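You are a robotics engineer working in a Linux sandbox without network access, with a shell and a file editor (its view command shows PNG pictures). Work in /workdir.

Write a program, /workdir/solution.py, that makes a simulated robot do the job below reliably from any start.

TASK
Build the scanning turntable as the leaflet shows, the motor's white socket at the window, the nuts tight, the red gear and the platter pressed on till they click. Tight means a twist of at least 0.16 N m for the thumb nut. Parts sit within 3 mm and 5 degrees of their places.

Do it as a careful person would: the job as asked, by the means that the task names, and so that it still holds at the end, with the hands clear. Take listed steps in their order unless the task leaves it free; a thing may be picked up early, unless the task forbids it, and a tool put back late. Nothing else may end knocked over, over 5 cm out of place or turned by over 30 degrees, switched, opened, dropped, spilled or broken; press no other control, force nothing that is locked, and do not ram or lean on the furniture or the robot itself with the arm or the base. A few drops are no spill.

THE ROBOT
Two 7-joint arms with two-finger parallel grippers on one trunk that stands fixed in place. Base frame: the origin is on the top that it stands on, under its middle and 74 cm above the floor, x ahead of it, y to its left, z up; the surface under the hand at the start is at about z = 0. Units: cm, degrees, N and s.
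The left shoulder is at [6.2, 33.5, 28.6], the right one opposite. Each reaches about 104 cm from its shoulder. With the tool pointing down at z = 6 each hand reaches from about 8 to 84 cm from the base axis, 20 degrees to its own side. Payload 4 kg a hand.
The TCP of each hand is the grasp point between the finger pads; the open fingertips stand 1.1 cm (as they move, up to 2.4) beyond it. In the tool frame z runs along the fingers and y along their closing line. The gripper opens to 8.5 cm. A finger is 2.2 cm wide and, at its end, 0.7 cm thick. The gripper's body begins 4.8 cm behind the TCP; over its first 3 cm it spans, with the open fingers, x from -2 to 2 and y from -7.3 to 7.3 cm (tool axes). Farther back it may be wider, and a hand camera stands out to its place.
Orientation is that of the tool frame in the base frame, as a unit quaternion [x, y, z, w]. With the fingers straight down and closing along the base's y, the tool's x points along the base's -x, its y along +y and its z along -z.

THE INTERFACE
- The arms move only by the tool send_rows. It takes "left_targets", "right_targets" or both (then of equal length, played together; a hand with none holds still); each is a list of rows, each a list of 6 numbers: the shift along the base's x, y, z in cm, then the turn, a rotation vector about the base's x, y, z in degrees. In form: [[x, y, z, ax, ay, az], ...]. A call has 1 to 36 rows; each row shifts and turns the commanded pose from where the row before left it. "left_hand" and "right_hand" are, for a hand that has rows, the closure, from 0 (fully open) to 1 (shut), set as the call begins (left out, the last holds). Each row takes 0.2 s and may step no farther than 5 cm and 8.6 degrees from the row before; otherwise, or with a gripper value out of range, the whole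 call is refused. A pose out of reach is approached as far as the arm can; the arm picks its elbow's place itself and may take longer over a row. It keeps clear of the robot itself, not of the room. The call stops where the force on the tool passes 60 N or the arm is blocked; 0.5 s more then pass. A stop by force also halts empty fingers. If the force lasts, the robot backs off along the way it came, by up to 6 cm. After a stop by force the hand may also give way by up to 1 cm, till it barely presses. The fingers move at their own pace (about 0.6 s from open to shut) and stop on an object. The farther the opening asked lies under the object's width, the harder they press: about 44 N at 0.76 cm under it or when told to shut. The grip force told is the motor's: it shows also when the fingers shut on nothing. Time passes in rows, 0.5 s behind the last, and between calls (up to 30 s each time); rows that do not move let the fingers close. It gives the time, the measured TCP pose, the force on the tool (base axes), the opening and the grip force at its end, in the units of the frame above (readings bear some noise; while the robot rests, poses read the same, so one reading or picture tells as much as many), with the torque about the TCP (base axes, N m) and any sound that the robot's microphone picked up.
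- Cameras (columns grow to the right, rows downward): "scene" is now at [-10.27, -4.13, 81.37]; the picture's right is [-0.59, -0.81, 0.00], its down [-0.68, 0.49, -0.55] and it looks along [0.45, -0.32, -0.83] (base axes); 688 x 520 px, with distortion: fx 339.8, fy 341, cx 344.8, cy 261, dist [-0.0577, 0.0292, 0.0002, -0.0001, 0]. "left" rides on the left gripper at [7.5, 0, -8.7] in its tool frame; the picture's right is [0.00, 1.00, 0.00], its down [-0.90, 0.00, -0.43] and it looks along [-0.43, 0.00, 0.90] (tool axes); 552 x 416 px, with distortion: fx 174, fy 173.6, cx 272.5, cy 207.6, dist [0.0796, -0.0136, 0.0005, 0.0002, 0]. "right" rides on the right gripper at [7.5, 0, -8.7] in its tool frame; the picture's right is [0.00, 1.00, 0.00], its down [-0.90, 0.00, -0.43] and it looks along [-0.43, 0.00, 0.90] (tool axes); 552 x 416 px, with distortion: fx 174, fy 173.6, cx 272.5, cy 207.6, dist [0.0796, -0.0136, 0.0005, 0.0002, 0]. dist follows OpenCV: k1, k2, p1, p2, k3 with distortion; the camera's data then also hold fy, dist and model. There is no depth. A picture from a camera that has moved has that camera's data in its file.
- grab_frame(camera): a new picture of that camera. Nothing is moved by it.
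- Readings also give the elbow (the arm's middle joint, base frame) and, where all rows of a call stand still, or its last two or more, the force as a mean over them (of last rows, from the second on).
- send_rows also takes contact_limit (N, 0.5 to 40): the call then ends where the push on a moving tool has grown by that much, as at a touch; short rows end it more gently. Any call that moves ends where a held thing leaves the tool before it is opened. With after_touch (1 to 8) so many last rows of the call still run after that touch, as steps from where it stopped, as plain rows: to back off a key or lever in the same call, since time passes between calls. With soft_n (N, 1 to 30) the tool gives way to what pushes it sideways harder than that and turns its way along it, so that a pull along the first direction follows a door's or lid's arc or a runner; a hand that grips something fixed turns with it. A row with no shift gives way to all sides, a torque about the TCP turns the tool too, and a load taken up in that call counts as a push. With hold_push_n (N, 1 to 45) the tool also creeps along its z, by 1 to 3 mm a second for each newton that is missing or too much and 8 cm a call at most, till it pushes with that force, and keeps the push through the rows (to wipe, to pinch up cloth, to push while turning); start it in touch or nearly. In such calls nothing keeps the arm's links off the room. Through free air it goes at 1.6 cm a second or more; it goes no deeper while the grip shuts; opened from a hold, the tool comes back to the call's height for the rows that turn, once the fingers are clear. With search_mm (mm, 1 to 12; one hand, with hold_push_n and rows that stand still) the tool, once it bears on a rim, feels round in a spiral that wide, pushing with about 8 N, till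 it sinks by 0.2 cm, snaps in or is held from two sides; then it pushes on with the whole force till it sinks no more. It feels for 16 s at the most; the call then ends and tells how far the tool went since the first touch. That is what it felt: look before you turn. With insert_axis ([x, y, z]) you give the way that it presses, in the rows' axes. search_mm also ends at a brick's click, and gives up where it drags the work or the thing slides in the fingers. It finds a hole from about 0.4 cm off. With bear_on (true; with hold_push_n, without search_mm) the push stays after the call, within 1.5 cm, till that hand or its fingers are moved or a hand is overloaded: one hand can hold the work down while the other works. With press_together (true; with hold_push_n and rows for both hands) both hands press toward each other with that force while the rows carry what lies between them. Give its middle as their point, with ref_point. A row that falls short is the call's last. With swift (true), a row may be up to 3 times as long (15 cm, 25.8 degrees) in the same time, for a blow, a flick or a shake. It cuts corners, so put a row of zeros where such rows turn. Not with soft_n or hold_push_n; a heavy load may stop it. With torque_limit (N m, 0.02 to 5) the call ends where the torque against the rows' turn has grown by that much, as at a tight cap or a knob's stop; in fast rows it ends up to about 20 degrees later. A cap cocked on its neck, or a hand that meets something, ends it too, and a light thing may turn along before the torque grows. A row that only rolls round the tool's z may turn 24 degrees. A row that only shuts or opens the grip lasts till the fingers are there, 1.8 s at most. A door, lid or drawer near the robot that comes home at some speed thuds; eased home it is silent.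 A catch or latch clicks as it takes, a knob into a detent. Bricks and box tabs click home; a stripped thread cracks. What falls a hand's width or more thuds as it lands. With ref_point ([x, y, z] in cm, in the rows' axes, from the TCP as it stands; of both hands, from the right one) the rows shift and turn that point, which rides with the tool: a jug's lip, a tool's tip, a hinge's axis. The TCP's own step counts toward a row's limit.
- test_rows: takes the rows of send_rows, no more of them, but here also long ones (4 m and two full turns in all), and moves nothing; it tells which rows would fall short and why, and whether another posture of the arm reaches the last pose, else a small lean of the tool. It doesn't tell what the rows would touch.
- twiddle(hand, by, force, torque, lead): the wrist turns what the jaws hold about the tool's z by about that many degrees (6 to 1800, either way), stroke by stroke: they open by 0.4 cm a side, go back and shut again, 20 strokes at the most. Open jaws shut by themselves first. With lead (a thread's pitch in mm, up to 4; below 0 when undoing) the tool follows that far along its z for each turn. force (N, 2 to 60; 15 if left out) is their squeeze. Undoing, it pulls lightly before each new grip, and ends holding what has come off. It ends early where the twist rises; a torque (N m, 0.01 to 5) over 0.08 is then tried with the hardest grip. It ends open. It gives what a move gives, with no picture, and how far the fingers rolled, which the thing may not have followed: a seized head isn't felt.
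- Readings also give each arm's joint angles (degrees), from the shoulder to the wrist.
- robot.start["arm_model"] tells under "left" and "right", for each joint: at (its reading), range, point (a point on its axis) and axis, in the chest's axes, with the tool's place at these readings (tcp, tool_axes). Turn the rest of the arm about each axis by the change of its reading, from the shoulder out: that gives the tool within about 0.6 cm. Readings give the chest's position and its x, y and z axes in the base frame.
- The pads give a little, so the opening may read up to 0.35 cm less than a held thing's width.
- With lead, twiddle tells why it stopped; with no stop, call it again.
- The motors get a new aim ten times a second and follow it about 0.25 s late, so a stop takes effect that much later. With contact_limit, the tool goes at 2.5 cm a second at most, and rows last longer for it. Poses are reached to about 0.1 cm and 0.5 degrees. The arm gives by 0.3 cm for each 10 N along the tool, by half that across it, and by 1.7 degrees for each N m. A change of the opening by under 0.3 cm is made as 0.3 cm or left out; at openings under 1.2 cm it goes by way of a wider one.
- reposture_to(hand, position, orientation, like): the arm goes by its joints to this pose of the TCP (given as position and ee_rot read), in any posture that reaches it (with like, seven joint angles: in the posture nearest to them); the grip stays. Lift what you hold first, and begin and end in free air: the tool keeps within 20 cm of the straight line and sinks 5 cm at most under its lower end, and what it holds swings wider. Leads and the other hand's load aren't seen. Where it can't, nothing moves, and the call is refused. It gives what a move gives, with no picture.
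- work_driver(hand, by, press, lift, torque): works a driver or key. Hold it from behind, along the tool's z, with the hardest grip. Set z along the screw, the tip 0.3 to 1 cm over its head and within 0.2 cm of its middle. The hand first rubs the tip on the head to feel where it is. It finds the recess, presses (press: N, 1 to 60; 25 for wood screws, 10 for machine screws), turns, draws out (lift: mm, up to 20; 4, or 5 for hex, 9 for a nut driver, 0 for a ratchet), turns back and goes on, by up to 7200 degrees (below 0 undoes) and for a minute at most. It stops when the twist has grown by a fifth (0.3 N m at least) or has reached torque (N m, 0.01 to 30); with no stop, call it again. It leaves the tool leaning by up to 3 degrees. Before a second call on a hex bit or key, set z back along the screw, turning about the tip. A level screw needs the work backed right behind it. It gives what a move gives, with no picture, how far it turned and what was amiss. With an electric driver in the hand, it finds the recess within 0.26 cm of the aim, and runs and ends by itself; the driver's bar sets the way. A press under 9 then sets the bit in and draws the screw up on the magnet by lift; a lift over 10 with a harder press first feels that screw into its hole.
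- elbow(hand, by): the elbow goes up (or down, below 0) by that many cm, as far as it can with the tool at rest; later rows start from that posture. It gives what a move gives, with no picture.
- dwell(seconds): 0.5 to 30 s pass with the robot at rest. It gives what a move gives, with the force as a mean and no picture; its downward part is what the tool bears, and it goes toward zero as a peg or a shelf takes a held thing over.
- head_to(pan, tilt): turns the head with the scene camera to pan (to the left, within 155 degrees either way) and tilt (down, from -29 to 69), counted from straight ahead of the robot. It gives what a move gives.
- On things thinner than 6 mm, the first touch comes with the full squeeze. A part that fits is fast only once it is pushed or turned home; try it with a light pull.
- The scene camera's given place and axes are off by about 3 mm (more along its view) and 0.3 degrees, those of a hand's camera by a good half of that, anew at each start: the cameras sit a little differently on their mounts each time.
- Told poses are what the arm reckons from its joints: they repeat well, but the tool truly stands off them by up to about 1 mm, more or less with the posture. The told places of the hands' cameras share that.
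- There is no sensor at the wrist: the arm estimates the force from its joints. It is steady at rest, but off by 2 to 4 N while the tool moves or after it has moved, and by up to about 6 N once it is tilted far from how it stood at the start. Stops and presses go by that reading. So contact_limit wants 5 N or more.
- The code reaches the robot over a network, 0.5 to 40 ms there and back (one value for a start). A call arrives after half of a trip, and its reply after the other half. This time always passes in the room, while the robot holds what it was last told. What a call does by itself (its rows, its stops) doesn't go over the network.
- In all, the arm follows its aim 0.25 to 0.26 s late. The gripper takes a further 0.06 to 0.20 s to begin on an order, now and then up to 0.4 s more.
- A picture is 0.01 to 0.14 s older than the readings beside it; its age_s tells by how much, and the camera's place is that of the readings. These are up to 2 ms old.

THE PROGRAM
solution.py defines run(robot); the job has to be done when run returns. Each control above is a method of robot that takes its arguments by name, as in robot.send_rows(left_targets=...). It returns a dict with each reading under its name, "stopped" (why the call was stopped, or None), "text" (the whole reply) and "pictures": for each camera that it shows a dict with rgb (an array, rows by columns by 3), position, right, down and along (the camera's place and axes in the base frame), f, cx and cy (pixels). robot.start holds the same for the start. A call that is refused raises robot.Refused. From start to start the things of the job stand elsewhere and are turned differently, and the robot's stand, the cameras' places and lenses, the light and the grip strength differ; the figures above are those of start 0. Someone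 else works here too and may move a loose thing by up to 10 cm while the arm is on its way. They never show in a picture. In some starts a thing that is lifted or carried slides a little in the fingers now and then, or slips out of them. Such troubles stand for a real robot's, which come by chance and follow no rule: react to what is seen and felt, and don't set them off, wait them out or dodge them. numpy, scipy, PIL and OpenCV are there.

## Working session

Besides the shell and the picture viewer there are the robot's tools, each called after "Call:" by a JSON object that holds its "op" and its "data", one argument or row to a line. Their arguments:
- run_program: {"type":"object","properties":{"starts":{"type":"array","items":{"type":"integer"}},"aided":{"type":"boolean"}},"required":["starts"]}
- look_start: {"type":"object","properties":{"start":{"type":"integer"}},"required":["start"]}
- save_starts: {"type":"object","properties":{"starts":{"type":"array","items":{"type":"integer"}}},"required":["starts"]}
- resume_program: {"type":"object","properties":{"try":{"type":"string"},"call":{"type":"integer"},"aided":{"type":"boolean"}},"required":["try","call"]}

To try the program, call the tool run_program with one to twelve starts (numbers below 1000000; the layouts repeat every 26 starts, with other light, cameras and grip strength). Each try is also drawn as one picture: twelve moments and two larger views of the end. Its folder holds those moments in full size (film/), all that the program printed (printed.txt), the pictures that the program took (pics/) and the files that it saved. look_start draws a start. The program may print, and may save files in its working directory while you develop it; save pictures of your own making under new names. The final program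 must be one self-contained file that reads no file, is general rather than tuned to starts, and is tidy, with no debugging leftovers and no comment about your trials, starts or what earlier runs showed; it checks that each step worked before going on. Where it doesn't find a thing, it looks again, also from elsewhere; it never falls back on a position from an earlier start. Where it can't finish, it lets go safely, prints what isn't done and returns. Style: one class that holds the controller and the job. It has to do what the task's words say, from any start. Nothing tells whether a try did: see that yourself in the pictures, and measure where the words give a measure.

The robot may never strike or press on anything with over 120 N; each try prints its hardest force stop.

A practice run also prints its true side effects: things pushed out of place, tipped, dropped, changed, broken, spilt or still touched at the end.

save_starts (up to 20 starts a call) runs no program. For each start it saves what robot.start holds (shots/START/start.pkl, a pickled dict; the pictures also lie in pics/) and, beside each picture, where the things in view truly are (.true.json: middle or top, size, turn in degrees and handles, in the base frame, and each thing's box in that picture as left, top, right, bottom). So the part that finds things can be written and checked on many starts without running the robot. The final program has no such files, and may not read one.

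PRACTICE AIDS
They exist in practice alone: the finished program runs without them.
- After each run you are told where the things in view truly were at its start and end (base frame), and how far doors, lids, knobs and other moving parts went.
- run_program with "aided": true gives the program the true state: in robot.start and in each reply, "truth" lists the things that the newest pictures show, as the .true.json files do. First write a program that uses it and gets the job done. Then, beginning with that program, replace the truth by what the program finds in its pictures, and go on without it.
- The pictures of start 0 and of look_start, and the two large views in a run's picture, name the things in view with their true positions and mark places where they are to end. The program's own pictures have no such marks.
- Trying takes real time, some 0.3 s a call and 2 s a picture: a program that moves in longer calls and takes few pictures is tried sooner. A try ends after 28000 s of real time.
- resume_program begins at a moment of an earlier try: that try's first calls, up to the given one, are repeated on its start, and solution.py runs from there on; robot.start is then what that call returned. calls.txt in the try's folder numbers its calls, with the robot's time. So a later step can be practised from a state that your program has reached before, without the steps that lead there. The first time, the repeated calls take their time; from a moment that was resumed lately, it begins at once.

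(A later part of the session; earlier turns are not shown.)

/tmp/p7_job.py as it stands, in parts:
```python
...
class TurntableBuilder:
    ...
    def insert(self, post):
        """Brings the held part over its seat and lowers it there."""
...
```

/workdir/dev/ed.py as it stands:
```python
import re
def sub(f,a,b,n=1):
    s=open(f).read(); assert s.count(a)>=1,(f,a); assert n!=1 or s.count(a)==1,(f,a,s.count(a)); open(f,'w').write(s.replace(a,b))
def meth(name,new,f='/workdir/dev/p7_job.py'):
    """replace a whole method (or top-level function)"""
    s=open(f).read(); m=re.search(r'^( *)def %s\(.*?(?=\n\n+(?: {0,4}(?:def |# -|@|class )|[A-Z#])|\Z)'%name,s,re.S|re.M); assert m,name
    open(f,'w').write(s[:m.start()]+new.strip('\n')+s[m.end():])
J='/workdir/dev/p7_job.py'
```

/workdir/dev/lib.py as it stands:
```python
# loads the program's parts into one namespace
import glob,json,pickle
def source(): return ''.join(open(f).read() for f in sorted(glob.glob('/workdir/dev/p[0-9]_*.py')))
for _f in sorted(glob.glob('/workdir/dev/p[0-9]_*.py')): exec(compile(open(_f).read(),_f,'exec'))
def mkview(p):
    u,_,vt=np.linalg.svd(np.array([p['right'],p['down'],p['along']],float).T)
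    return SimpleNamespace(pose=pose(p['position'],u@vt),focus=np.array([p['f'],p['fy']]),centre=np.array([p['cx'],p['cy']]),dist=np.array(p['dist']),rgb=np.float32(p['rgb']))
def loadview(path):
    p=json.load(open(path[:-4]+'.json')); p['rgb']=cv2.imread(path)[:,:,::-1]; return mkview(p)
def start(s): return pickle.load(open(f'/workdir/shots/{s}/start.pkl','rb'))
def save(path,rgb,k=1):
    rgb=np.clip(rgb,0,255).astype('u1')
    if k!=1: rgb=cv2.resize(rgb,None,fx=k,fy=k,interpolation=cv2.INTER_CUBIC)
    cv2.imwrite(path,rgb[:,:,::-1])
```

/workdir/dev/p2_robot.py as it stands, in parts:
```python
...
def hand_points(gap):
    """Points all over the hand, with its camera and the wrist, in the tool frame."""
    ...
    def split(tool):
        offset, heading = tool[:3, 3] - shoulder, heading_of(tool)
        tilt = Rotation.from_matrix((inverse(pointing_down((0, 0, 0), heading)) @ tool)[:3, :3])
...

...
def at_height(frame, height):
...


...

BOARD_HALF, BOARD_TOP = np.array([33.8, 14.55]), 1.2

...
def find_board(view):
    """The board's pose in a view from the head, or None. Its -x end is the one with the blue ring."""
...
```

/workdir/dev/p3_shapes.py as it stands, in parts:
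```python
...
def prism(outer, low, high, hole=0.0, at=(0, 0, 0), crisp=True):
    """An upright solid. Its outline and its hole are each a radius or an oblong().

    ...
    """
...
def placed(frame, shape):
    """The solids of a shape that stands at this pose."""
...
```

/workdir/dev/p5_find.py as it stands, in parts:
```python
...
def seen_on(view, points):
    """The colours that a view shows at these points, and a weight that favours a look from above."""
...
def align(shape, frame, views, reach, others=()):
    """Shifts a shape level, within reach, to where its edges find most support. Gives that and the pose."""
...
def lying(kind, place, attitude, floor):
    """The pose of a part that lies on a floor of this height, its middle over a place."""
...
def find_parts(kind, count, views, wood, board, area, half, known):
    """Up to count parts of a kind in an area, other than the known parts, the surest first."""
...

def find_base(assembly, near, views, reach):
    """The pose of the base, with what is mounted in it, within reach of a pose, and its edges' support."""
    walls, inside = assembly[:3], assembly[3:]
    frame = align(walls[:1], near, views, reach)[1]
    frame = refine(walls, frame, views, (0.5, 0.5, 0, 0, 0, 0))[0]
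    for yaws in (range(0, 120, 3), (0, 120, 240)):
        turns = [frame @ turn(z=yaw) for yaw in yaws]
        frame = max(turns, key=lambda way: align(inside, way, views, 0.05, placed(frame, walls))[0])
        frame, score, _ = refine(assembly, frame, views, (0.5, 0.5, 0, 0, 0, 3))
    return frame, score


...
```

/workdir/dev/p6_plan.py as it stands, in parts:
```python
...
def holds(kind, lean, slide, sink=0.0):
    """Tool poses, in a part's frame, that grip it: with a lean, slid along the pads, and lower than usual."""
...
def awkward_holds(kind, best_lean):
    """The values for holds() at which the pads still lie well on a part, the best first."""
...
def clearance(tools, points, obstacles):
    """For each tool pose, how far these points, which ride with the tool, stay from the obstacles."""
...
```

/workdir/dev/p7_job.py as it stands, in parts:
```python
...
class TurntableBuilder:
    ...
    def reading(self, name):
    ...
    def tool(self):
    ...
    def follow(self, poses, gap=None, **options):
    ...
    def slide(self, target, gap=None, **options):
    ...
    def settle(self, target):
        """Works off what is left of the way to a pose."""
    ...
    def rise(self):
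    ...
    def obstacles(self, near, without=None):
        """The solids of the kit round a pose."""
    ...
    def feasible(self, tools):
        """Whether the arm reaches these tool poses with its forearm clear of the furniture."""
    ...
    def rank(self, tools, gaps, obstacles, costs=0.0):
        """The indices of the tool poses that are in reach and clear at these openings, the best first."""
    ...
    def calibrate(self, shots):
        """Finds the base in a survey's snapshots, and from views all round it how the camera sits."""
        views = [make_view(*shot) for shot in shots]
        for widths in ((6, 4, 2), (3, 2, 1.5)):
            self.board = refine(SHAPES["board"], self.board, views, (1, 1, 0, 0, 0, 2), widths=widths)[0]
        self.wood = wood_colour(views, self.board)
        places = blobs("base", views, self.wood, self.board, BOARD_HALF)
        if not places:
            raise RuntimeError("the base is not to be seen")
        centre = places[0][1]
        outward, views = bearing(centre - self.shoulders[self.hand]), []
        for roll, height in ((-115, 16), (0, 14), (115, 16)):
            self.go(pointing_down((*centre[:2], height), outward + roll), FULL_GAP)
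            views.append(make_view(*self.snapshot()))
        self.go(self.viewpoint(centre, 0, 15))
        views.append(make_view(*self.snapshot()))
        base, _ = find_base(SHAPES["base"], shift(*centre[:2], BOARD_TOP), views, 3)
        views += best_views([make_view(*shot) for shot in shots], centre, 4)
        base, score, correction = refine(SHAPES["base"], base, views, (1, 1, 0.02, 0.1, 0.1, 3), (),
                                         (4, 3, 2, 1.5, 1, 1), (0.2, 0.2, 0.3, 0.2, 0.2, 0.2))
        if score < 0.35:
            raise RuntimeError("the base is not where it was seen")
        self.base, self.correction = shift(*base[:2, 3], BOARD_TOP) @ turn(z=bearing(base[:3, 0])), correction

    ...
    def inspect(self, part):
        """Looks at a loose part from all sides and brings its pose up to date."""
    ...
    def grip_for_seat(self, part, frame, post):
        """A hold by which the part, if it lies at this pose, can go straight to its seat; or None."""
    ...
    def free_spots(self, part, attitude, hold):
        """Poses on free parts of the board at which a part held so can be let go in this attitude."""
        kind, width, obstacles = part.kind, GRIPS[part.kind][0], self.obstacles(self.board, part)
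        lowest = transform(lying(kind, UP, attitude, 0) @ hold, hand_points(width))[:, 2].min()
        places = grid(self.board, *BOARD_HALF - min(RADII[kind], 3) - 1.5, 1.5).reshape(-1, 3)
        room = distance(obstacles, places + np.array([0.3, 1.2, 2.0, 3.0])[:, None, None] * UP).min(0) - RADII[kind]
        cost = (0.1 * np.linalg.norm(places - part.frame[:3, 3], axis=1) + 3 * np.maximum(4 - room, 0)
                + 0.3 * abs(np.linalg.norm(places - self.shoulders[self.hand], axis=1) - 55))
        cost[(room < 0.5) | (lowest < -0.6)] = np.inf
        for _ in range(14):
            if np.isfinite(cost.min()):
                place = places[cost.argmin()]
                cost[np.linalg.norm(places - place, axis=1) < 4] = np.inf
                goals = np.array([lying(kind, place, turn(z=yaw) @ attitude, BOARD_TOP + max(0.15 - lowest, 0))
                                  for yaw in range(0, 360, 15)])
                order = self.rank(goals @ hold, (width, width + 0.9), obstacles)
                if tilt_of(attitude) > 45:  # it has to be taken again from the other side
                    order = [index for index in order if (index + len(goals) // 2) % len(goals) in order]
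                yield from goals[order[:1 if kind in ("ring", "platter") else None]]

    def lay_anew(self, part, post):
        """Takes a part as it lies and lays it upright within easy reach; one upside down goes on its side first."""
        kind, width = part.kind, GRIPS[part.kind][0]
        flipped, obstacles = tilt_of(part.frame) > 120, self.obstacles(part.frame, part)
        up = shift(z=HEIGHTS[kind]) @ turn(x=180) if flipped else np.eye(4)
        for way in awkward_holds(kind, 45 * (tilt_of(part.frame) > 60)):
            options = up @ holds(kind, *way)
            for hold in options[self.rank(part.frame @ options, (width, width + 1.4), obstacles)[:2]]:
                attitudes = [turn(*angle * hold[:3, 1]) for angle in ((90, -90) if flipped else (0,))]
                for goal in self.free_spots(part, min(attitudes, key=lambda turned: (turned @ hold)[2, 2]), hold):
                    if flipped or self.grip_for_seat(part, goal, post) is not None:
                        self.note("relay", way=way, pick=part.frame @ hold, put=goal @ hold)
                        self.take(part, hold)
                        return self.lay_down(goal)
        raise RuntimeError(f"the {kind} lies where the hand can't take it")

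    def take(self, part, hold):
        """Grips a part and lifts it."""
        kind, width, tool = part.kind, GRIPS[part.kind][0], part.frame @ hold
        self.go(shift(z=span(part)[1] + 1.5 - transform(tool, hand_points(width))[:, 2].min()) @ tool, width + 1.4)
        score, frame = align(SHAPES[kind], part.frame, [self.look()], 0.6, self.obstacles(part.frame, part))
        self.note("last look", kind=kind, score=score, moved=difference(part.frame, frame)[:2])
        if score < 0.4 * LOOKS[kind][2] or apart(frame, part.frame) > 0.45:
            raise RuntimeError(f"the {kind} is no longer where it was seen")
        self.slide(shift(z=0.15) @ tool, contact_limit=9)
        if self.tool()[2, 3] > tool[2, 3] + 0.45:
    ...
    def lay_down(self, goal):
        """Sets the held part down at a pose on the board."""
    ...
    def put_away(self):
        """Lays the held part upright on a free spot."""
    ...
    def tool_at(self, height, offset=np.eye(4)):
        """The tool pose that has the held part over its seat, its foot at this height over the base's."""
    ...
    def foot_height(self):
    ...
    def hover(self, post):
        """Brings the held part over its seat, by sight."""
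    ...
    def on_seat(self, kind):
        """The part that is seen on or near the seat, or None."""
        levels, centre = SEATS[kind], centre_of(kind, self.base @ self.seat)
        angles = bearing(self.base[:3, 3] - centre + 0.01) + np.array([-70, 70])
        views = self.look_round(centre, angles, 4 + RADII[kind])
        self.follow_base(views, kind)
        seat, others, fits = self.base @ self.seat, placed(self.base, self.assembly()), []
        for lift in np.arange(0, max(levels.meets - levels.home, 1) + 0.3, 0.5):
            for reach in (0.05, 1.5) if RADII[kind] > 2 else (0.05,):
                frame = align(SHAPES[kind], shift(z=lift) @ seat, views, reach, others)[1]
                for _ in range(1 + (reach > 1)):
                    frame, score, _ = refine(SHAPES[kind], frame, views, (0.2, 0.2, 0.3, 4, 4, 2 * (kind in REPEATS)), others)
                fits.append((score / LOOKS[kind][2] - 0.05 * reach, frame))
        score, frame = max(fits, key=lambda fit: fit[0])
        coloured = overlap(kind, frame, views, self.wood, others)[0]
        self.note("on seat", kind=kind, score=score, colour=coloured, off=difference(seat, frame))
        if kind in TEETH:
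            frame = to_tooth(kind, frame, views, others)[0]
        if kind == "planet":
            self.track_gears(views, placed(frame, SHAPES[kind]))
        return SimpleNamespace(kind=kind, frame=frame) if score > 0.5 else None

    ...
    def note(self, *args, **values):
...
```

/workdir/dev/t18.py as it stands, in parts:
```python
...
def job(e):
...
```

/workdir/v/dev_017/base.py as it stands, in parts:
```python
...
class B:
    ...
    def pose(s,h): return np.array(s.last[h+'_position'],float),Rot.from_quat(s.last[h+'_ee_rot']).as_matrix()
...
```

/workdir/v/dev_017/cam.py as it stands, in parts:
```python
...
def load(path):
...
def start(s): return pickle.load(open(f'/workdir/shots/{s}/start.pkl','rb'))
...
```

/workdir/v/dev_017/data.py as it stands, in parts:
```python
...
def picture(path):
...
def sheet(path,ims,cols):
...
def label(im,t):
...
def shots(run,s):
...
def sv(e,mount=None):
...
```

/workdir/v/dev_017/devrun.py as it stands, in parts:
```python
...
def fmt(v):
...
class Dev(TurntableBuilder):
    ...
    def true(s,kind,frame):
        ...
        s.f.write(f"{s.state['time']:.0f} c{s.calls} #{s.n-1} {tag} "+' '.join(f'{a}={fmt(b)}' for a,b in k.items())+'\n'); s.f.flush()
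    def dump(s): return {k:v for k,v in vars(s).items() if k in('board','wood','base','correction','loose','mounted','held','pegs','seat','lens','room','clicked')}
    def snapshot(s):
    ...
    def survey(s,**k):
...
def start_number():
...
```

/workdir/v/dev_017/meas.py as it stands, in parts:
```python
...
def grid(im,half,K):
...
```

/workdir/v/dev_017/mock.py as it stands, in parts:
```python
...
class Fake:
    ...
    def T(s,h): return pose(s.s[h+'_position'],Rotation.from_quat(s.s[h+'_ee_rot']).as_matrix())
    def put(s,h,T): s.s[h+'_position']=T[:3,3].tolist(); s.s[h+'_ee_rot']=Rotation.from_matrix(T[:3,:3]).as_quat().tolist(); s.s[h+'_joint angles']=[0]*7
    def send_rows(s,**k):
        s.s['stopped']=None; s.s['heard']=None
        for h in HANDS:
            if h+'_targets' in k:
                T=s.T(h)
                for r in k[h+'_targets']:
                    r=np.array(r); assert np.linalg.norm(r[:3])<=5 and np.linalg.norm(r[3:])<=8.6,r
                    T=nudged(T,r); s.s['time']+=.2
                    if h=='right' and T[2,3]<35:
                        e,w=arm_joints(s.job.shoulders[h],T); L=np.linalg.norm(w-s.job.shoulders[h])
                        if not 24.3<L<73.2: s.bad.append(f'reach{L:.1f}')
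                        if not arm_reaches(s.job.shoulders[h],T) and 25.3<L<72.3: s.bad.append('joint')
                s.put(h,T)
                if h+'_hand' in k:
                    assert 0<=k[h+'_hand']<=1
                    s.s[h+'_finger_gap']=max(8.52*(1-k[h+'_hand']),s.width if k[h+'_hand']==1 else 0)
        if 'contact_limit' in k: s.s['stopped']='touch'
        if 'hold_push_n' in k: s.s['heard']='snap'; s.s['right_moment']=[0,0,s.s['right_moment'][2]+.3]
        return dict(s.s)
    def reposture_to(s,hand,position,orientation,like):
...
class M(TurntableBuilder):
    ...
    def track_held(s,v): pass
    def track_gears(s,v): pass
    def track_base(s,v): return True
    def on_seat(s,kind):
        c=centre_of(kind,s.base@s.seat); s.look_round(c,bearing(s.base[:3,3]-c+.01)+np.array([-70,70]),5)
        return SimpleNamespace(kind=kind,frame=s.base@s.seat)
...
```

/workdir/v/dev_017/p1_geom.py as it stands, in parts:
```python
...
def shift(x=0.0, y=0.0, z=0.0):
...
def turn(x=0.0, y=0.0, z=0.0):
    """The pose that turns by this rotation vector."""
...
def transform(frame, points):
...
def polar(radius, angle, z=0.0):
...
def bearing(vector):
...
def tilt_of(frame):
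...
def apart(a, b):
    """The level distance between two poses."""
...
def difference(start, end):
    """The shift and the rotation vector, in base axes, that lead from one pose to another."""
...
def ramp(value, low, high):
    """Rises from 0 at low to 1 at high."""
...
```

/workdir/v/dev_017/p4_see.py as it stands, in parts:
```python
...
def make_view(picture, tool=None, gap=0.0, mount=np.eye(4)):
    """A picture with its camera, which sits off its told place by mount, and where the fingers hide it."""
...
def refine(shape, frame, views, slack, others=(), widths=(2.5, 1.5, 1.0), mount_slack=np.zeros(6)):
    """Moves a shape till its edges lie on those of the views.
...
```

```bash
cd /workdir/dev; python3 - <<'E'
from ed import *
sub(J,'if score > 0.5 else None','if score * coloured > 0.44 else None')
E
cat > reg.py <<'E'
# regression: survey + inspect on recorded shots against what the runs found / the truth
from t18 import *
import sys
def check(run,s):
    A=shots(run,s); e=next(e for e in A if 'inspect' in e['who']); j=job(e)
    views=[sv(a,e['correction']) for a in A[:10]]; known=[SimpleNamespace(kind='base',frame=j.base)]; msg=[]
    for kind,count in COUNTS.items(): known+=find_parts(kind,count,views,j.wood,j.board,j.board@shift(y=-5),BOARD_HALF+(14,9),known)
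    for p in e['loose']:
        q=min((q for q in known if q.kind==p.kind),key=lambda q:apart(q.frame,p.frame),default=None)
        if q is None or apart(q.frame,p.frame)>.6 or abs(tilt_of(q.frame)-tilt_of(p.frame))>15: msg.append(f"{p.kind} was {devrun.fmt(p.frame)} now {devrun.fmt(q.frame) if q else None}")
    n=0
    for i,a in enumerate(A[:-4]):
        if 'inspect' in a['who'] and 'inspect' not in A[i-1]['who'] and A[i+3]['who'][-2:]==['take','look'] and a['truth']:
            after=A[i+3]['loose']; k=[m for m in range(len(after)) if not np.allclose(after[m].frame,a['loose'][m].frame)]
            if len(k)!=1: continue
            j=job(a); j.look_round=lambda *x:[sv(b) for b in A[i:i+3]]; part=j.loose[k[0]]; j.inspect(part); n+=1
            d=difference(after[k[0]].frame,part.frame)
            if abs(d[:3]).max()>.12 or abs(tilt_of(part.frame)-tilt_of(after[k[0]].frame))>4: msg.append(f"insp {part.kind} #{i} {devrun.fmt(after[k[0]].frame)} -> {devrun.fmt(part.frame)}")
    print(run,s,len(known)-1,'found;',n,'inspected;',*msg,sep=' ')
for a in sys.argv[1:]: check(*map(int,a.split(':')))
E
(python3 reg.py 17:52 17:54 17:55 > ../v/r1.txt 2>&1 &); python3 reg.py 17:64 17:71 17:72; sleep 20; cat ../v/r1.txt
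```

```text
17 64 17 found; 0 inspected;
17 71 17 found; 12 inspected;
17 72 17 found; 18 inspected;
17 52 17 found; 11 inspected;
17 54 17 found; 16 inspected;
17 55 17 found; 12 inspected;
```

```bash
cd /workdir/dev; sed -i 's/def track_gears(s,v): pass/def track_gears(s,v,c): pass/; s/def track_base(s,v): return True/def track_base(s,v,c=()): return True/; s/+np.array(\[-70,70\]),5)/+np.array([-70,70]),4+RADII[kind])/' mock.py; (timeout 550 python3 mock.py $(seq 0 2 25) > ../v/m1.txt 2>&1 &); timeout 550 python3 mock.py $(seq 1 2 25) > ../v/m2.txt 2>&1; sleep 15; cat ../v/m1.txt ../v/m2.txt | grep -v 'is built' | cut -c1-170 | awk '/^layout/{printf "\n%s:",$0; next} /relay/{printf " R(%s %s %s)",$1,$3,$4; next} {printf " %s",$0}' | tr -s ' ' | cut -c1-330
```

```text
layout 0: sun: the sun is not on its seat sun TROUBLE what=the sun is not on its seat Stopped: the sun could not be mounted. Not mounted: sun, spacer, spacer, spacer, bearing, bearing, bearing, planet, planet, planet, ring, bridge, nut, nut, nut, platter. 37s cpu2
layout 2: sun: the sun is not on its seat sun TROUBLE what=the sun is not on its seat Stopped: the sun could not be mounted. Not mounted: sun, spacer, spacer, spacer, bearing, bearing, bearing, planet, planet, planet, ring, bridge, nut, nut, nut, platter. 35s cpu2
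layout 4: sun: the sun is not on its seat sun TROUBLE what=the sun is not on its seat Stopped: the sun could not be mounted. Not mounted: sun, spacer, spacer, spacer, bearing, bearing, bearing, planet, planet, planet, ring, bridge, nut, nut, nut, platter. 37s cpu2
layout 6: sun: the sun is not on its seat sun TROUBLE what=the sun is not on its seat Stopped: the sun could not be mounted. Not mounted: sun, spacer, spacer, spacer, bearing, bearing, bearing, planet, planet, planet, ring, bridge, nut, nut, nut, platter. 37s cpu2
layout 8: sun: the sun is not on its seat sun TROUBLE what=the sun is not on its seat Stopped: the sun could not be mounted. Not mounted: sun, spacer, spacer, spacer, bearing, bearing, bearing, planet, planet, planet, ring, bridge, nut, nut, nut, platter. 40s cpu2
layout 10: sun: the sun is not on its seat sun TROUBLE what=the sun is not on its seat Stopped: the sun could not be mounted. Not mounted: sun, spacer, spacer, spacer, bearing, bearing, bearing, planet, planet, planet, ring, bridge, nut, nut, nut, platter. 43s cpu2
layout 12: sun: the sun is not on its seat sun TROUBLE what=the sun is not on its seat Stopped: the sun could not be mounted. Not mounted: sun, spacer, spacer, spacer, bearing, bearing, bearing, planet, planet, planet, ring, bridge, nut, nut, nut, platter. 34s cpu2
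layout 14: sun: the sun is not on its seat sun TROUBLE what=the sun is not on its seat Stopped: the sun could not be mounted. Not mounted: sun, spacer, spacer, spacer, bearing, bearing, bearing, planet, planet, planet, ring, bridge, nut, nut, nut, platter. 41s cpu2
layout 16: sun: the sun is not on its seat sun TROUBLE what=the sun is not on its seat Stopped: the sun could not be mounted. Not mounted: sun, spacer, spacer, spacer, bearing, bearing, bearing, planet, planet, planet, ring, bridge, nut, nut, nut, platter. 39s cpu2
layout 18: sun: the sun is not on its seat sun TROUBLE what=the sun is not on its seat Stopped: the sun could not be mounted. Not mounted: sun, spacer, spacer, spacer, bearing, bearing, bearing, planet, planet, planet, ring, bridge, nut, nut, nut, platter. 33s cpu2
layout 20: sun: the sun is not on its seat sun TROUBLE what=the sun is not on its seat Stopped: the sun could not be mounted. Not mounted: sun, spacer, spacer, spacer, bearing, bearing, bearing, planet, planet, planet, ring, bridge, nut, nut, nut, platter. 38s cpu2
layout 22: sun: the sun is not on its seat sun TROUBLE what=the sun is not on its seat Stopped: the sun could not be mounted. Not mounted: sun, spacer, spacer, spacer, bearing, bearing, bearing, planet, planet, planet, ring, bridge, nut, nut, nut, platter. 33s cpu2
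layout 24: sun: the sun is not on its seat sun TROUBLE what=the sun is not on its seat Stopped: the sun could not be mounted. Not mounted: sun, spacer, spacer, spacer, bearing, bearing, bearing, planet, planet, planet, ring, bridge, nut, nut, nut, platter. 38s cpu2
layout 1: sun: the sun is not on its seat sun TROUBLE what=the sun is not on its seat Stopped: the sun could not be mounted. Not mounted: sun, spacer, spacer, spacer, bearing, bearing, bearing, planet, planet, planet, ring, bridge, nut, nut, nut, platter. 41s cpu2
layout 3: sun: the sun is not on its seat sun TROUBLE what=the sun is not on its seat Stopped: the sun could not be mounted. Not mounted: sun, spacer, spacer, spacer, bearing, bearing, bearing, planet, planet, planet, ring, bridge, nut, nut, nut, platter. 39s cpu2
layout 5: sun: the sun is not on its seat sun TROUBLE what=the sun is not on its seat Stopped: the sun could not be mounted. Not mounted: sun, spacer, spacer, spacer, bearing, bearing, bearing, planet, planet, planet, ring, bridge, nut, nut, nut, platter. 35s cpu2
layout 7: sun: the sun is not on its seat sun TROUBLE what=the sun is not on its seat Stopped: the sun could not be mounted. Not mounted: sun, spacer, spacer, spacer, bearing, bearing, bearing, planet, planet, planet, ring, bridge, nut, nut, nut, platter. 39s cpu2
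layout 9: sun: the sun is not on its seat sun TROUBLE what=the sun is not on its seat Stopped: the sun could not be mounted. Not mounted: sun, spacer, spacer, spacer, bearing, bearing, bearing, planet, planet, planet, ring, bridge, nut, nut, nut, platter. 39s cpu2
layout 11: sun: the sun is not on its seat sun TROUBLE what=the sun is not on its seat Stopped: the sun could not be mounted. Not mounted: sun, spacer, spacer, spacer, bearing, bearing, bearing, planet, planet, planet, ring, bridge, nut, nut, nut, platter. 35s cpu2
layout 13: sun: the sun is not on its seat sun TROUBLE what=the sun is not on its seat Stopped: the sun could not be mounted. Not mounted: sun, spacer, spacer, spacer, bearing, bearing, bearing, planet, planet, planet, ring, bridge, nut, nut, nut, platter. 40s cpu2
layout 15: R(motor way=[6.00 0.00) sun: the sun is not on its seat sun TROUBLE what=the sun is not on its seat Stopped: the sun could not be mounted. Not mounted: sun, spacer, spacer, spacer, bearing, bearing, bearing, planet, planet, planet, ring, bridge, nut, nut, nut, platter. mo6 mo6 54s cpu3
layout 17: sun: the sun is not on its seat sun TROUBLE what=the sun is not on its seat Stopped: the sun could not be mounted. Not mounted: sun, spacer, spacer, spacer, bearing, bearing, bearing, planet, planet, planet, ring, bridge, nut, nut, nut, platter. 39s cpu2
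layout 19: R(motor way=[0.00 0.00) sun: the sun is not on its seat sun TROUBLE what=the sun is not on its seat Stopped: the sun could not be mounted. Not mounted: sun, spacer, spacer, spacer, bearing, bearing, bearing, planet, planet, planet, ring, bridge, nut, nut, nut, platter. mo6 53s cpu2
layout 21: sun: the sun is not on its seat sun TROUBLE what=the sun is not on its seat Stopped: the sun could not be mounted. Not mounted: sun, spacer, spacer, spacer, bearing, bearing, bearing, planet, planet, planet, ring, bridge, nut, nut, nut, platter. 39s cpu2
layout 23: sun: the sun is not on its seat sun TROUBLE what=the sun is not on its seat Stopped: the sun could not be mounted. Not mounted: sun, spacer, spacer, spacer, bearing, bearing, bearing, planet, planet, planet, ring, bridge, nut, nut, nut, platter. 38s cpu2
layout 25: sun: the sun is not on its seat sun TROUBLE what=the sun is not on its seat Stopped: the sun could not be mounted. Not mounted: sun, spacer, spacer, spacer, bearing, bearing, bearing, planet, planet, planet, ring, bridge, nut, nut, nut, platter. 39s cpu2
```

```bash
cd /workdir/dev; python3 - <<'E'
from ed import *
sub('mock.py',"        if 'contact_limit' in k: s.s['stopped']='touch'\n","        if 'contact_limit' in k: s.s['stopped']='touch'\n        if k.get('contact_limit')==8 and not s.job.held: s.put('right',shift(z=.4)@s.T('right'))\n")
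E
cat > mockall.sh <<'E'
(timeout 550 python3 mock.py $(seq 0 2 25) > ../v/m1.txt 2>&1 &); timeout 550 python3 mock.py $(seq 1 2 25) > ../v/m2.txt 2>&1; while pgrep -f mock.py >/dev/null; do sleep 1; done
cat ../v/m1.txt ../v/m2.txt | grep -v 'is built' | grep -v TROUBLE | sed 's/Not mounted.*//; s/way=//; s/\.00//g' | cut -c1-170 | awk '/^layout/{printf "\n%s:",$2; next} /relay/{printf " R(%s %s)",$1,$3; next} {printf " %s",$0}' | tr -s ' ' | cut -c1-220
E
bash mockall.sh
```

```text
0: R(ring [-6) pl6 pl6 ri6 nu6 257s cpu6
2: be6 pl6 pl12 220s cpu6
4: R(ring [12) ri12 270s cpu6
6: R(planet [-24) R(ring [12) pl5 ri12 nu28 276s cpu7
8: R(planet [-36) R(ring [12) R(nut [-48) pl17 ri12 nu42 274s cpu7
10: R(ring [12) pl12 pl6 ri12 nu6 278s cpu6
12: R(nut [0) R(nut [-12) nu16 256s cpu8
14: R(planet [-30) R(ring [12) pl12 pl7 ri12 nu29 289s cpu7
16: R(ring [-6) pl6 pl6 pl6 ri6 nu39 258s cpu6
18: R(planet [-24) R(planet [-30) pl6 pl24 pl6 240s cpu7
20: R(planet [18) pl6 253s cpu6
22: pl6 pl18 214s cpu6
24: R(planet [-12) R(ring [12) pl6 pl6 pl12 ri12 br6 280s cpu7
1: R(ring [-12) pl6 ri12 nu6 259s cpu6
3: R(planet [-30) R(ring [-12) R(nut [-54) pl12 pl8 ri12 nu36 275s cpu7
5: pl6 pl18 219s cpu6
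7: R(planet [-42) R(ring [-12) ring None ['reach23.8', 'reach23.9', 'reach24.1'] 8 pl6 pl33 pl14 ri12 271s cpu7
9: R(ring [12) pl6 pl6 ri12 274s cpu6
11: R(planet [-60) pl6 pl31 234s cpu7
13: R(ring [12) pl12 ri12 262s cpu6
15: R(motor [6) R(ring [12) R(nut [0) mo6 mo6 ri12 br6 278s cpu7
17: R(ring [12) pl12 pl20 ri12 br6 260s cpu6
19: R(motor [0) R(planet [-36) R(ring [12) mo6 pl11 ri12 nu12 nu28 nu27 280s cpu7
21: R(ring [12) R(nut [24) nut 1 ['reach23.1', 'reach23.8', 'reach24.2'] 5 nut: the nut lies where the hand can't take it Stopped: the nut could not be mounted. pl6 ri12 nu24 250s cpu44
23: R(ring [12) pl6 ri12 260s cpu6
25: R(ring [12) ri12 262s cpu6
```

```bash
cd /workdir/dev; python3 mock.py 21 | cut -c1-220; python3 - <<'E'
import json,glob
for s in (21,3,8):
  for t in json.load(open(glob.glob(f'/workdir/shots/{s}/pics/*scene.true.json')[0]))['things']:
    if 'nut' in t['name'] or 'base' in t['name']: print(s,t['name'],t['centre'],t['tilt'],t['foot_top_z'])
E
python3 - <<'E'
import sys; sys.path.insert(0,'/workdir/dev')
from data import *
print([tuple(np.round(w,2)) for w in awkward_holds('nut',45)[:12]], len(awkward_holds('nut',45)))
for lean in (-60,-54,-48,-42,-36,-30,30,36,42,48,54,60):
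    h=holds('nut',lean,0,0)[0]; out=[]
    for sg in (90,-90):
        att=turn(*sg*h[:3,1]); T=lying('nut',UP,att,0)@h
        out.append((round(180-tilt_of(T)),round(transform(T,hand_points(2.4))[:,2].min(),2)))
    print(lean,'upright lowest',transform(h,hand_points(2.4))[:,2].min().round(2),'side',out)
E
```

```text
layout 21
    ring relay way=[12.00 0.00 0.00] pick=[25.55 -28.91 5.21 yaw60.0 tilt168] put=[69.97 -34.26 5.21 yaw-45.0 tilt168]
nut: the nut lies where the hand can't take it
    nut TROUBLE what=the nut lies where the hand can't take it
Stopped: the nut could not be mounted. Not mounted: nut, platter.
   pl6 ri12 238s cpu46
21 turntable base [45.0, -17.1, 5.6] 0 [1.2, 10.0]
21 thumb nut [35.1, -35.2, 0.7] 0 [0.0, 1.4]
21 thumb nut [40.0, -36.1, 0.7] 180 [0.0, 1.4]
3 turntable base [45.3, -17.7, 5.6] 0 [1.2, 10.0]
3 thumb nut [39.0, -30.5, 1.9] 0 [1.2, 2.6]
3 thumb nut [45.0, -34.9, 1.2] 90 [-0.5, 2.9]
8 turntable base [44.9, -11.6, 5.6] 0 [1.2, 10.0]
8 thumb nut [36.2, -28.6, 1.9] 0 [1.2, 2.6]
8 thumb nut [41.8, -34.5, 1.2] 90 [-0.5, 2.9]
[(np.float64(-48.0), np.float64(0.7), np.float64(0.0)), (np.float64(-42.0), np.float64(0.7), np.float64(0.0)), (np.float64(42.0), np.float64(-0.7), np.float64(0.0)), (np.float64(48.0), np.float64(-0.7), np.float64(0.0)), (np.float64(-54.0), np.float64(0.7), np.float64(0.0)), (np.float64(-36.0), np.float64(0.7), np.float64(0.0)), (np.float64(36.0), np.float64(-0.7), np.float64(0.0)), (np.float64(54.0), np.float64(-0.7), np.float64(0.0)), (np.float64(-42.0), np.float64(0.35), np.float64(0.0)), (np.float64(42.0), np.float64(-0.35), np.float64(0.0)), (np.float64(-48.0), np.float64(0.35), np.float64(0.0)), (np.float64(48.0), np.float64(-0.35), np.float64(0.0))] 367
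-60 upright lowest 0.55 side [(150, np.float64(-34.5)), (30, np.float64(0.64))]
-54 upright lowest 0.55 side [(144, np.float64(-32.93)), (36, np.float64(0.54))]
-48 upright lowest 0.55 side [(138, np.float64(-30.99)), (42, np.float64(0.46))]
-42 upright lowest 0.55 side [(132, np.float64(-28.7)), (48, np.float64(0.37))]
-36 upright lowest 0.55 side [(126, np.float64(-26.08)), (54, np.float64(-0.74))]
-30 upright lowest 0.55 side [(120, np.float64(-23.16)), (60, np.float64(-2.18))]
30 upright lowest 0.55 side [(60, np.float64(0.25)), (120, np.float64(-23.17))]
36 upright lowest 0.55 side [(54, np.float64(0.31)), (126, np.float64(-26.09))]
42 upright lowest 0.55 side [(48, np.float64(0.38)), (132, np.float64(-28.71))]
48 upright lowest 0.55 side [(42, np.float64(0.46)), (138, np.float64(-31.0))]
54 upright lowest -0.49 side [(36, np.float64(0.55)), (144, np.float64(-32.94))]
60 upright lowest -1.87 side [(30, np.float64(0.65)), (150, np.float64(-34.5))]
```

```bash
cd /workdir/dev; cat > t20.py <<'E'
from t18 import *
for s in (52,55,71,54,64,72): print(s,devrun.fmt(shots(17,s)[16]['board']),end=' ')
print()
e=[e for e in shots(17,55) if len(e['mounted'])==11][0]; j=job(e); j.held=None
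j.loose=[p for p in j.loose if p.kind in('platter',)]
for place,att in (((40,-36.1,0),turn(x=180)),):
    part=SimpleNamespace(kind='nut',frame=lying('nut',np.array(place),att,0)); j.loose.append(part)
    up=shift(z=1.4)@turn(x=180); obs=j.obstacles(part.frame,part); floor=placed(j.board,SHAPES['board']+[prism(200,-9,-1.2)])
    for way in awkward_holds('nut',45)[:10]:
        O=up@holds('nut',*way); T=part.frame@O; ok=j.rank(T,(2.4,3.8),obs); pts=np.vstack([hand_points(2.4),hand_points(3.8)])
        n=None
        if ok:
            h=O[ok[0]]; A=min([turn(*a*h[:3,1]) for a in (90,-90)],key=lambda t:(t@h)[2,2]); n=len(list(j.free_spots(part,A,h)))
        print(np.round(way,2),'reach',j.feasible(T).sum(),'lifted',j.feasible([at_height(t,14.5) for t in T]).sum(),'floor',(clearance(T,pts,floor)>.1).sum(),'obs',(clearance(T,pts,obs+j.room)>.15).sum(),'ok',len(ok),'goals',n)
E
python3 t20.py
```

```text
52 [47.60 -19.29 1.20 yaw-1.9 tilt0] 55 [44.94 -19.16 1.20 yaw-1.4 tilt0] 71 [44.21 -18.67 1.20 yaw0.1 tilt0] 54 [42.78 3.92 1.20 yaw90.9 tilt0] 64 [37.87 -3.73 1.20 yaw136.7 tilt0] 72 [39.44 -4.50 1.20 yaw135.0 tilt0] 
[-48.    0.7   0. ] reach 1 lifted 0 floor 14 obs 21 ok 0 goals None
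[-42.    0.7   0. ] reach 2 lifted 6 floor 14 obs 22 ok 0 goals None
[42.  -0.7  0. ] reach 18 lifted 18 floor 14 obs 18 ok 9 goals 0
[48.  -0.7  0. ] reach 18 lifted 18 floor 7 obs 18 ok 7 goals 0
[-54.    0.7   0. ] reach 1 lifted 0 floor 14 obs 14 ok 0 goals None
[-36.    0.7   0. ] reach 2 lifted 11 floor 14 obs 24 ok 2 goals 0
[36.  -0.7  0. ] reach 18 lifted 19 floor 14 obs 21 ok 10 goals 0
[54.  -0.7  0. ] reach 18 lifted 18 floor 0 obs 14 ok 0 goals None
[-42.     0.35   0.  ] reach 2 lifted 6 floor 14 obs 22 ok 0 goals None
[42.   -0.35  0.  ] reach 18 lifted 18 floor 14 obs 18 ok 10 goals 0
```

```bash
cd /workdir/dev; cat > t20.py <<'E'
from t18 import *
rows=[]
for s in (52,55,64):
    A=shots(17,s); e=A[16]; vs=[sv(a,e['correction']) for a in A[:10]]
    P=grid(e['board'],42,22,.12); tot=0;W=1e-9
    for v in vs:
        rgb,w=seen_on(v,P); tot=tot+rgb*w[...,None]; W=W+w[...,None]
    im=np.ascontiguousarray((tot/W).astype('u1')); c=np.array(im.shape[1::-1])/2
    cv2.rectangle(im,np.int32(c-BOARD_HALF/.12),np.int32(c+BOARD_HALF/.12),(255,0,0),1); rows.append(label(im[::-1],str(s)))
sheet('../v/a.png',rows,2)
E
python3 t20.py
```

```text
(no output)
```

View /workdir/v/a.png

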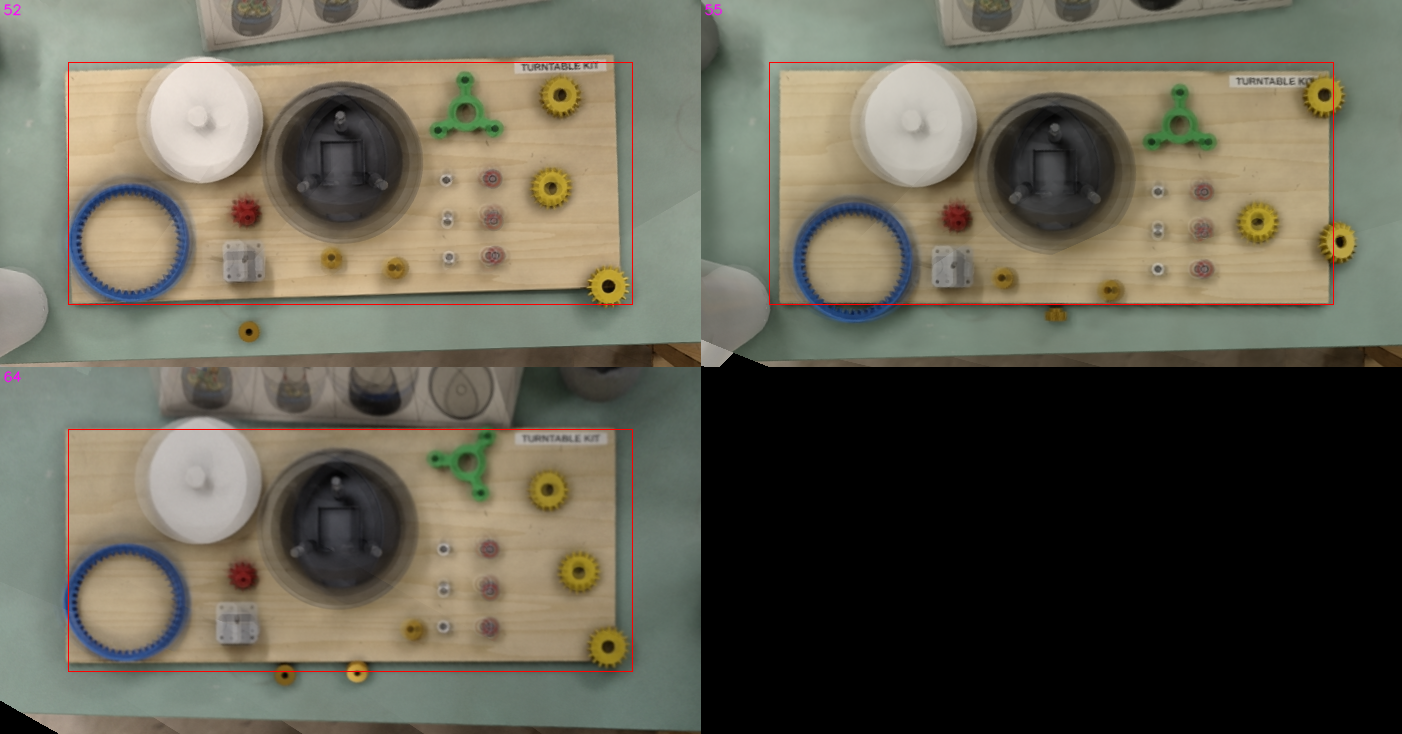

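```bash
cd /workdir/dev; python3 - <<'E'
from ed import *
sub('p2_robot.py','np.array([33.8, 14.55])','np.array([33.0, 14.0])')
sub('p5_find.py','''def find_base(assembly''','''def fit_board(near, views):
    """The board's pose, from views of the hand's camera and a rough pose."""
    starts = [align(SHAPES["board"], near @ turn(z=yaw), views, 3) for yaw in np.arange(-3, 3.1, 0.75)]
    return refine(SHAPES["board"], max(starts, key=lambda start: start[0])[1], views, (1, 1, 0, 0, 0, 2), widths=(4, 3, 2))[0]


def find_base(assembly''')
sub(J,'''        for widths in ((6, 4, 2), (3, 2, 1.5)):
            self.board = refine(SHAPES["board"], self.board, views, (1, 1, 0, 0, 0, 2), widths=widths)[0]
''','''        self.board = fit_board(self.board, views)
''')
E
cat > t20.py <<'E'
from t18 import *
for s in (52,55,71,54,64,72):
    A=shots(17,s); vs=[sv(a,np.eye(4)) for a in A[:10]]; t0=time.time()
    b0=find_board(loadv:=make_view(picture(glob.glob(f'../runs/017_start{s}/pics/000_scene.png')[0])))
    b=fit_board(b0,vs); print(s,devrun.fmt(b0),devrun.fmt(b),round(refine(SHAPES['board'],b,vs,(.01,.01,0,0,0,0))[1],2),round(time.time()-t0,1))
out=[]
for s in range(26):
    b=find_board(make_view(start(s)['pictures']['scene'])); out.append(f"{s}:{b[0,3]:.1f},{b[1,3]:.1f},{bearing(b[:3,0]):.0f}" if b is not None else f'{s}:None')
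print(*out)
E
python3 t20.py
```

```text
52 [46.50 -19.00 1.20 yaw0.0 tilt0] [46.77 -18.92 1.20 yaw-0.1 tilt0] 0.55 2.3
55 [45.00 -19.50 1.20 yaw-2.0 tilt0] [45.13 -19.74 1.20 yaw-1.4 tilt0] 0.66 2.3
71 [43.50 -18.50 1.20 yaw0.0 tilt0] [45.00 -19.23 1.20 yaw0.0 tilt0] 0.6 2.2
54 [43.00 3.00 1.20 yaw90.0 tilt0] [43.39 3.05 1.20 yaw90.8 tilt0] 0.49 2.2
64 [38.00 -4.00 1.20 yaw138.0 tilt0] [38.18 -4.80 1.20 yaw136.6 tilt0] 0.69 2.2
72 [39.00 -4.50 1.20 yaw134.0 tilt0] [38.37 -4.33 1.20 yaw135.0 tilt0] 0.57 2.2
0:47.5,-19.0,0 1:45.5,-18.0,0 2:43.0,3.0,90 3:45.5,-19.5,-2 4:45.0,-19.0,0 5:42.5,0.0,90 6:45.0,-19.0,0 7:44.5,-18.5,-2 8:44.5,-19.0,0 9:45.5,-19.0,0 10:44.5,-19.5,0 11:45.0,-2.5,90 12:38.5,-5.0,136 13:44.5,-19.0,-2 14:45.0,-19.0,0 15:45.5,-20.0,-2 16:46.0,-19.0,0 17:45.0,-18.5,0 18:44.5,-0.5,90 19:45.0,-18.5,0 20:37.5,-4.5,134 21:45.0,-18.5,0 22:43.5,0.0,90 23:45.5,-18.5,0 24:45.0,-19.0,0 25:45.0,-19.0,0
```

```bash
cd /workdir/dev; python3 - <<'E'
from ed import *
sub(J,'''                order = self.rank(goals @ hold, (width, width + 0.9), obstacles)
                if tilt_of(attitude) > 45:  # it has to be taken again from the other side
                    order = [index for index in order if (index + len(goals) // 2) % len(goals) in order]
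                yield from goals[order[:1 if kind in ("ring", "platter") else None]]
''','''                yield from goals[self.rank(goals @ hold, (width, width + 0.9), obstacles)[:1 if RADII[kind] > 5 else 8]]
''')
meth('lay_anew','''
    def lay_anew(self, part, post):
        """Takes a part as it lies and lays it upright within easy reach; one upside down goes on its side first."""
        kind, width = part.kind, GRIPS[part.kind][0]
        flipped, obstacles = tilt_of(part.frame) > 120, self.obstacles(part.frame, part)
        up = shift(z=HEIGHTS[kind]) @ turn(x=180) if flipped else np.eye(4)
        ways = awkward_holds(kind, 45 * (tilt_of(part.frame) > 60))

        def can_go_on(goal):
            if not flipped:
                return self.grip_for_seat(part, goal, post) is not None
            tools = goal @ np.concatenate([holds(kind, *way) for way in ways[:4]])
            return bool(self.rank(tools, (width, width + 1.4), self.obstacles(goal, part)))

        for way in ways:
            options = up @ holds(kind, *way)
            for hold in options[self.rank(part.frame @ options, (width, width + 1.4), obstacles)[:2]]:
                attitudes = [turn(*angle * hold[:3, 1]) for angle in ((90, -90) if flipped else (0,))]
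                attitude = min(attitudes, key=lambda turned: (turned @ hold)[2, 2])
                for goal in filter(can_go_on, self.free_spots(part, attitude, hold)):
                    self.note("relay", way=way, pick=part.frame @ hold, put=goal @ hold)
                    self.take(part, hold)
                    return self.lay_down(goal)
        raise RuntimeError(f"the {kind} lies where the hand can't take it")
''')
E
bash mockall.sh | grep -E '^(21|3|8|7|12|19):|Stopp|reach|joint'
```

```text
8: R(planet [-36) R(ring [12) R(nut [-48) pl17 ri12 nu42 274s cpu8
12: nut 2 ['joint'] 1 nu22 240s cpu7
3: R(planet [-30) R(ring [-12) R(nut [-54) pl12 pl8 ri12 nu36 275s cpu8
7: R(planet [-42) R(ring [-12) ring None ['reach23.8', 'reach23.9', 'reach24.1'] 8 pl6 pl21 pl14 ri12 nu18 278s cpu7
19: R(motor [0) R(planet [-36) R(ring [12) mo6 pl11 ri12 nu6 nu28 nu27 279s cpu7
21: R(ring [12) R(nut [42) R(nut [-48) pl6 ri12 nu6 nu42 nu42 294s cpu7
```

```bash
cd /workdir/dev; cat >> devrun.py <<'E'
class RingTest(Dev):
    trial=0
    def rock(s,amp,period,circ,rate):
        H=np.r_[np.arange(6.85,6.0,-rate),np.arange(6.0,5.29,-.07)]; n=np.arange(len(H)); z=ramp(H,5.5,6.1)
        s.follow([s.tool_at(h,shift(*c)@turn(z=y)) for h,c,y in zip(H,polar(circ*z,75*n),amp*z*np.sin(n*2*np.pi/period))],contact_limit=8)
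    def sink(s):
        while s.held.kind=='ring' and s.trial<18:
            t=s.trial; s.trial+=1; rng=np.random.default_rng(start_number()*100+t//3)
            mag=(0.,.1,.2)[t//3%3]; yaw=rng.uniform(-3.75,3.75) if t>=9 else 0; seat=s.seat
            s.seat=seat@shift(*polar(mag,rng.uniform(0,360)))@turn(z=yaw)
            s.slide(s.tool_at(7.3),contact_limit=8); s.settle(s.tool_at(6.95))
            s.rock(*((3.5,8,.1,.035),(3.5,8,0,.035),(5,12,.16,.02))[t%3])
            s.note('TRIAL',strat=t%3,mag=mag,yaw=yaw,foot=s.foot_height(),force=s.reading('contact_force'),stop=bool(s.state['stopped']))
            s.seat=seat; s.slide(shift(z=1.5)@s.tool()); s.hover(None)
        super().sink()
    def mount(s,kind,post):
        if kind!='nut': super().mount(kind,post)
class NutTest(Dev):
    def mount(s,kind,post):
        if kind!='nut': return
        s.note('=== nut')
        for attempt in range(3):
            try:
                s.rise()
                if attempt: (s.put_away() if s.held else s.survey())
                nuts=[p for p in s.loose if p.kind=='nut' and not hasattr(p,'done')]
                part=max(nuts,key=lambda p:tilt_of(p.frame)); rest=[p for p in s.loose if p.kind=='nut' and p is not part]
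                if tilt_of(part.frame)<8: return
                for p in rest: p.frame=p.frame@turn(x=0); 
                s.PREFER=part
                for _ in range(4):
                    s.inspect(part)
                    if s.grip_for_seat(part,part.frame,post) is not None and tilt_of(part.frame)<8: break
                    part=s.lay_anew(part,post)
                return
            except RuntimeError as e: s.note('TROUBLE',what=str(e))
def run_as(cls,robot):
    d=cls(robot)
    try: d.run()
    except Exception: d.note('CRASH',tb=traceback.format_exc()); raise
    d.note('end')
E
python3 - <<'E'
from ed import *
sub('devrun.py',"'pegs','seat','lens','room','clicked')","'pegs','seat','lens','room','clicked','ceiling')")
E
cat > ../solution.py <<'E'
import sys,os; sys.path.insert(0,'/workdir/dev')
import devrun
def run(robot):
    n=devrun.start_number()
    devrun.run_as(devrun.RingTest if n in (78,80,98,81) else devrun.NutTest if n in (99,107,86,92) else devrun.Dev,robot)
E
python3 -c "import devrun"
```

```text
(no output)
```

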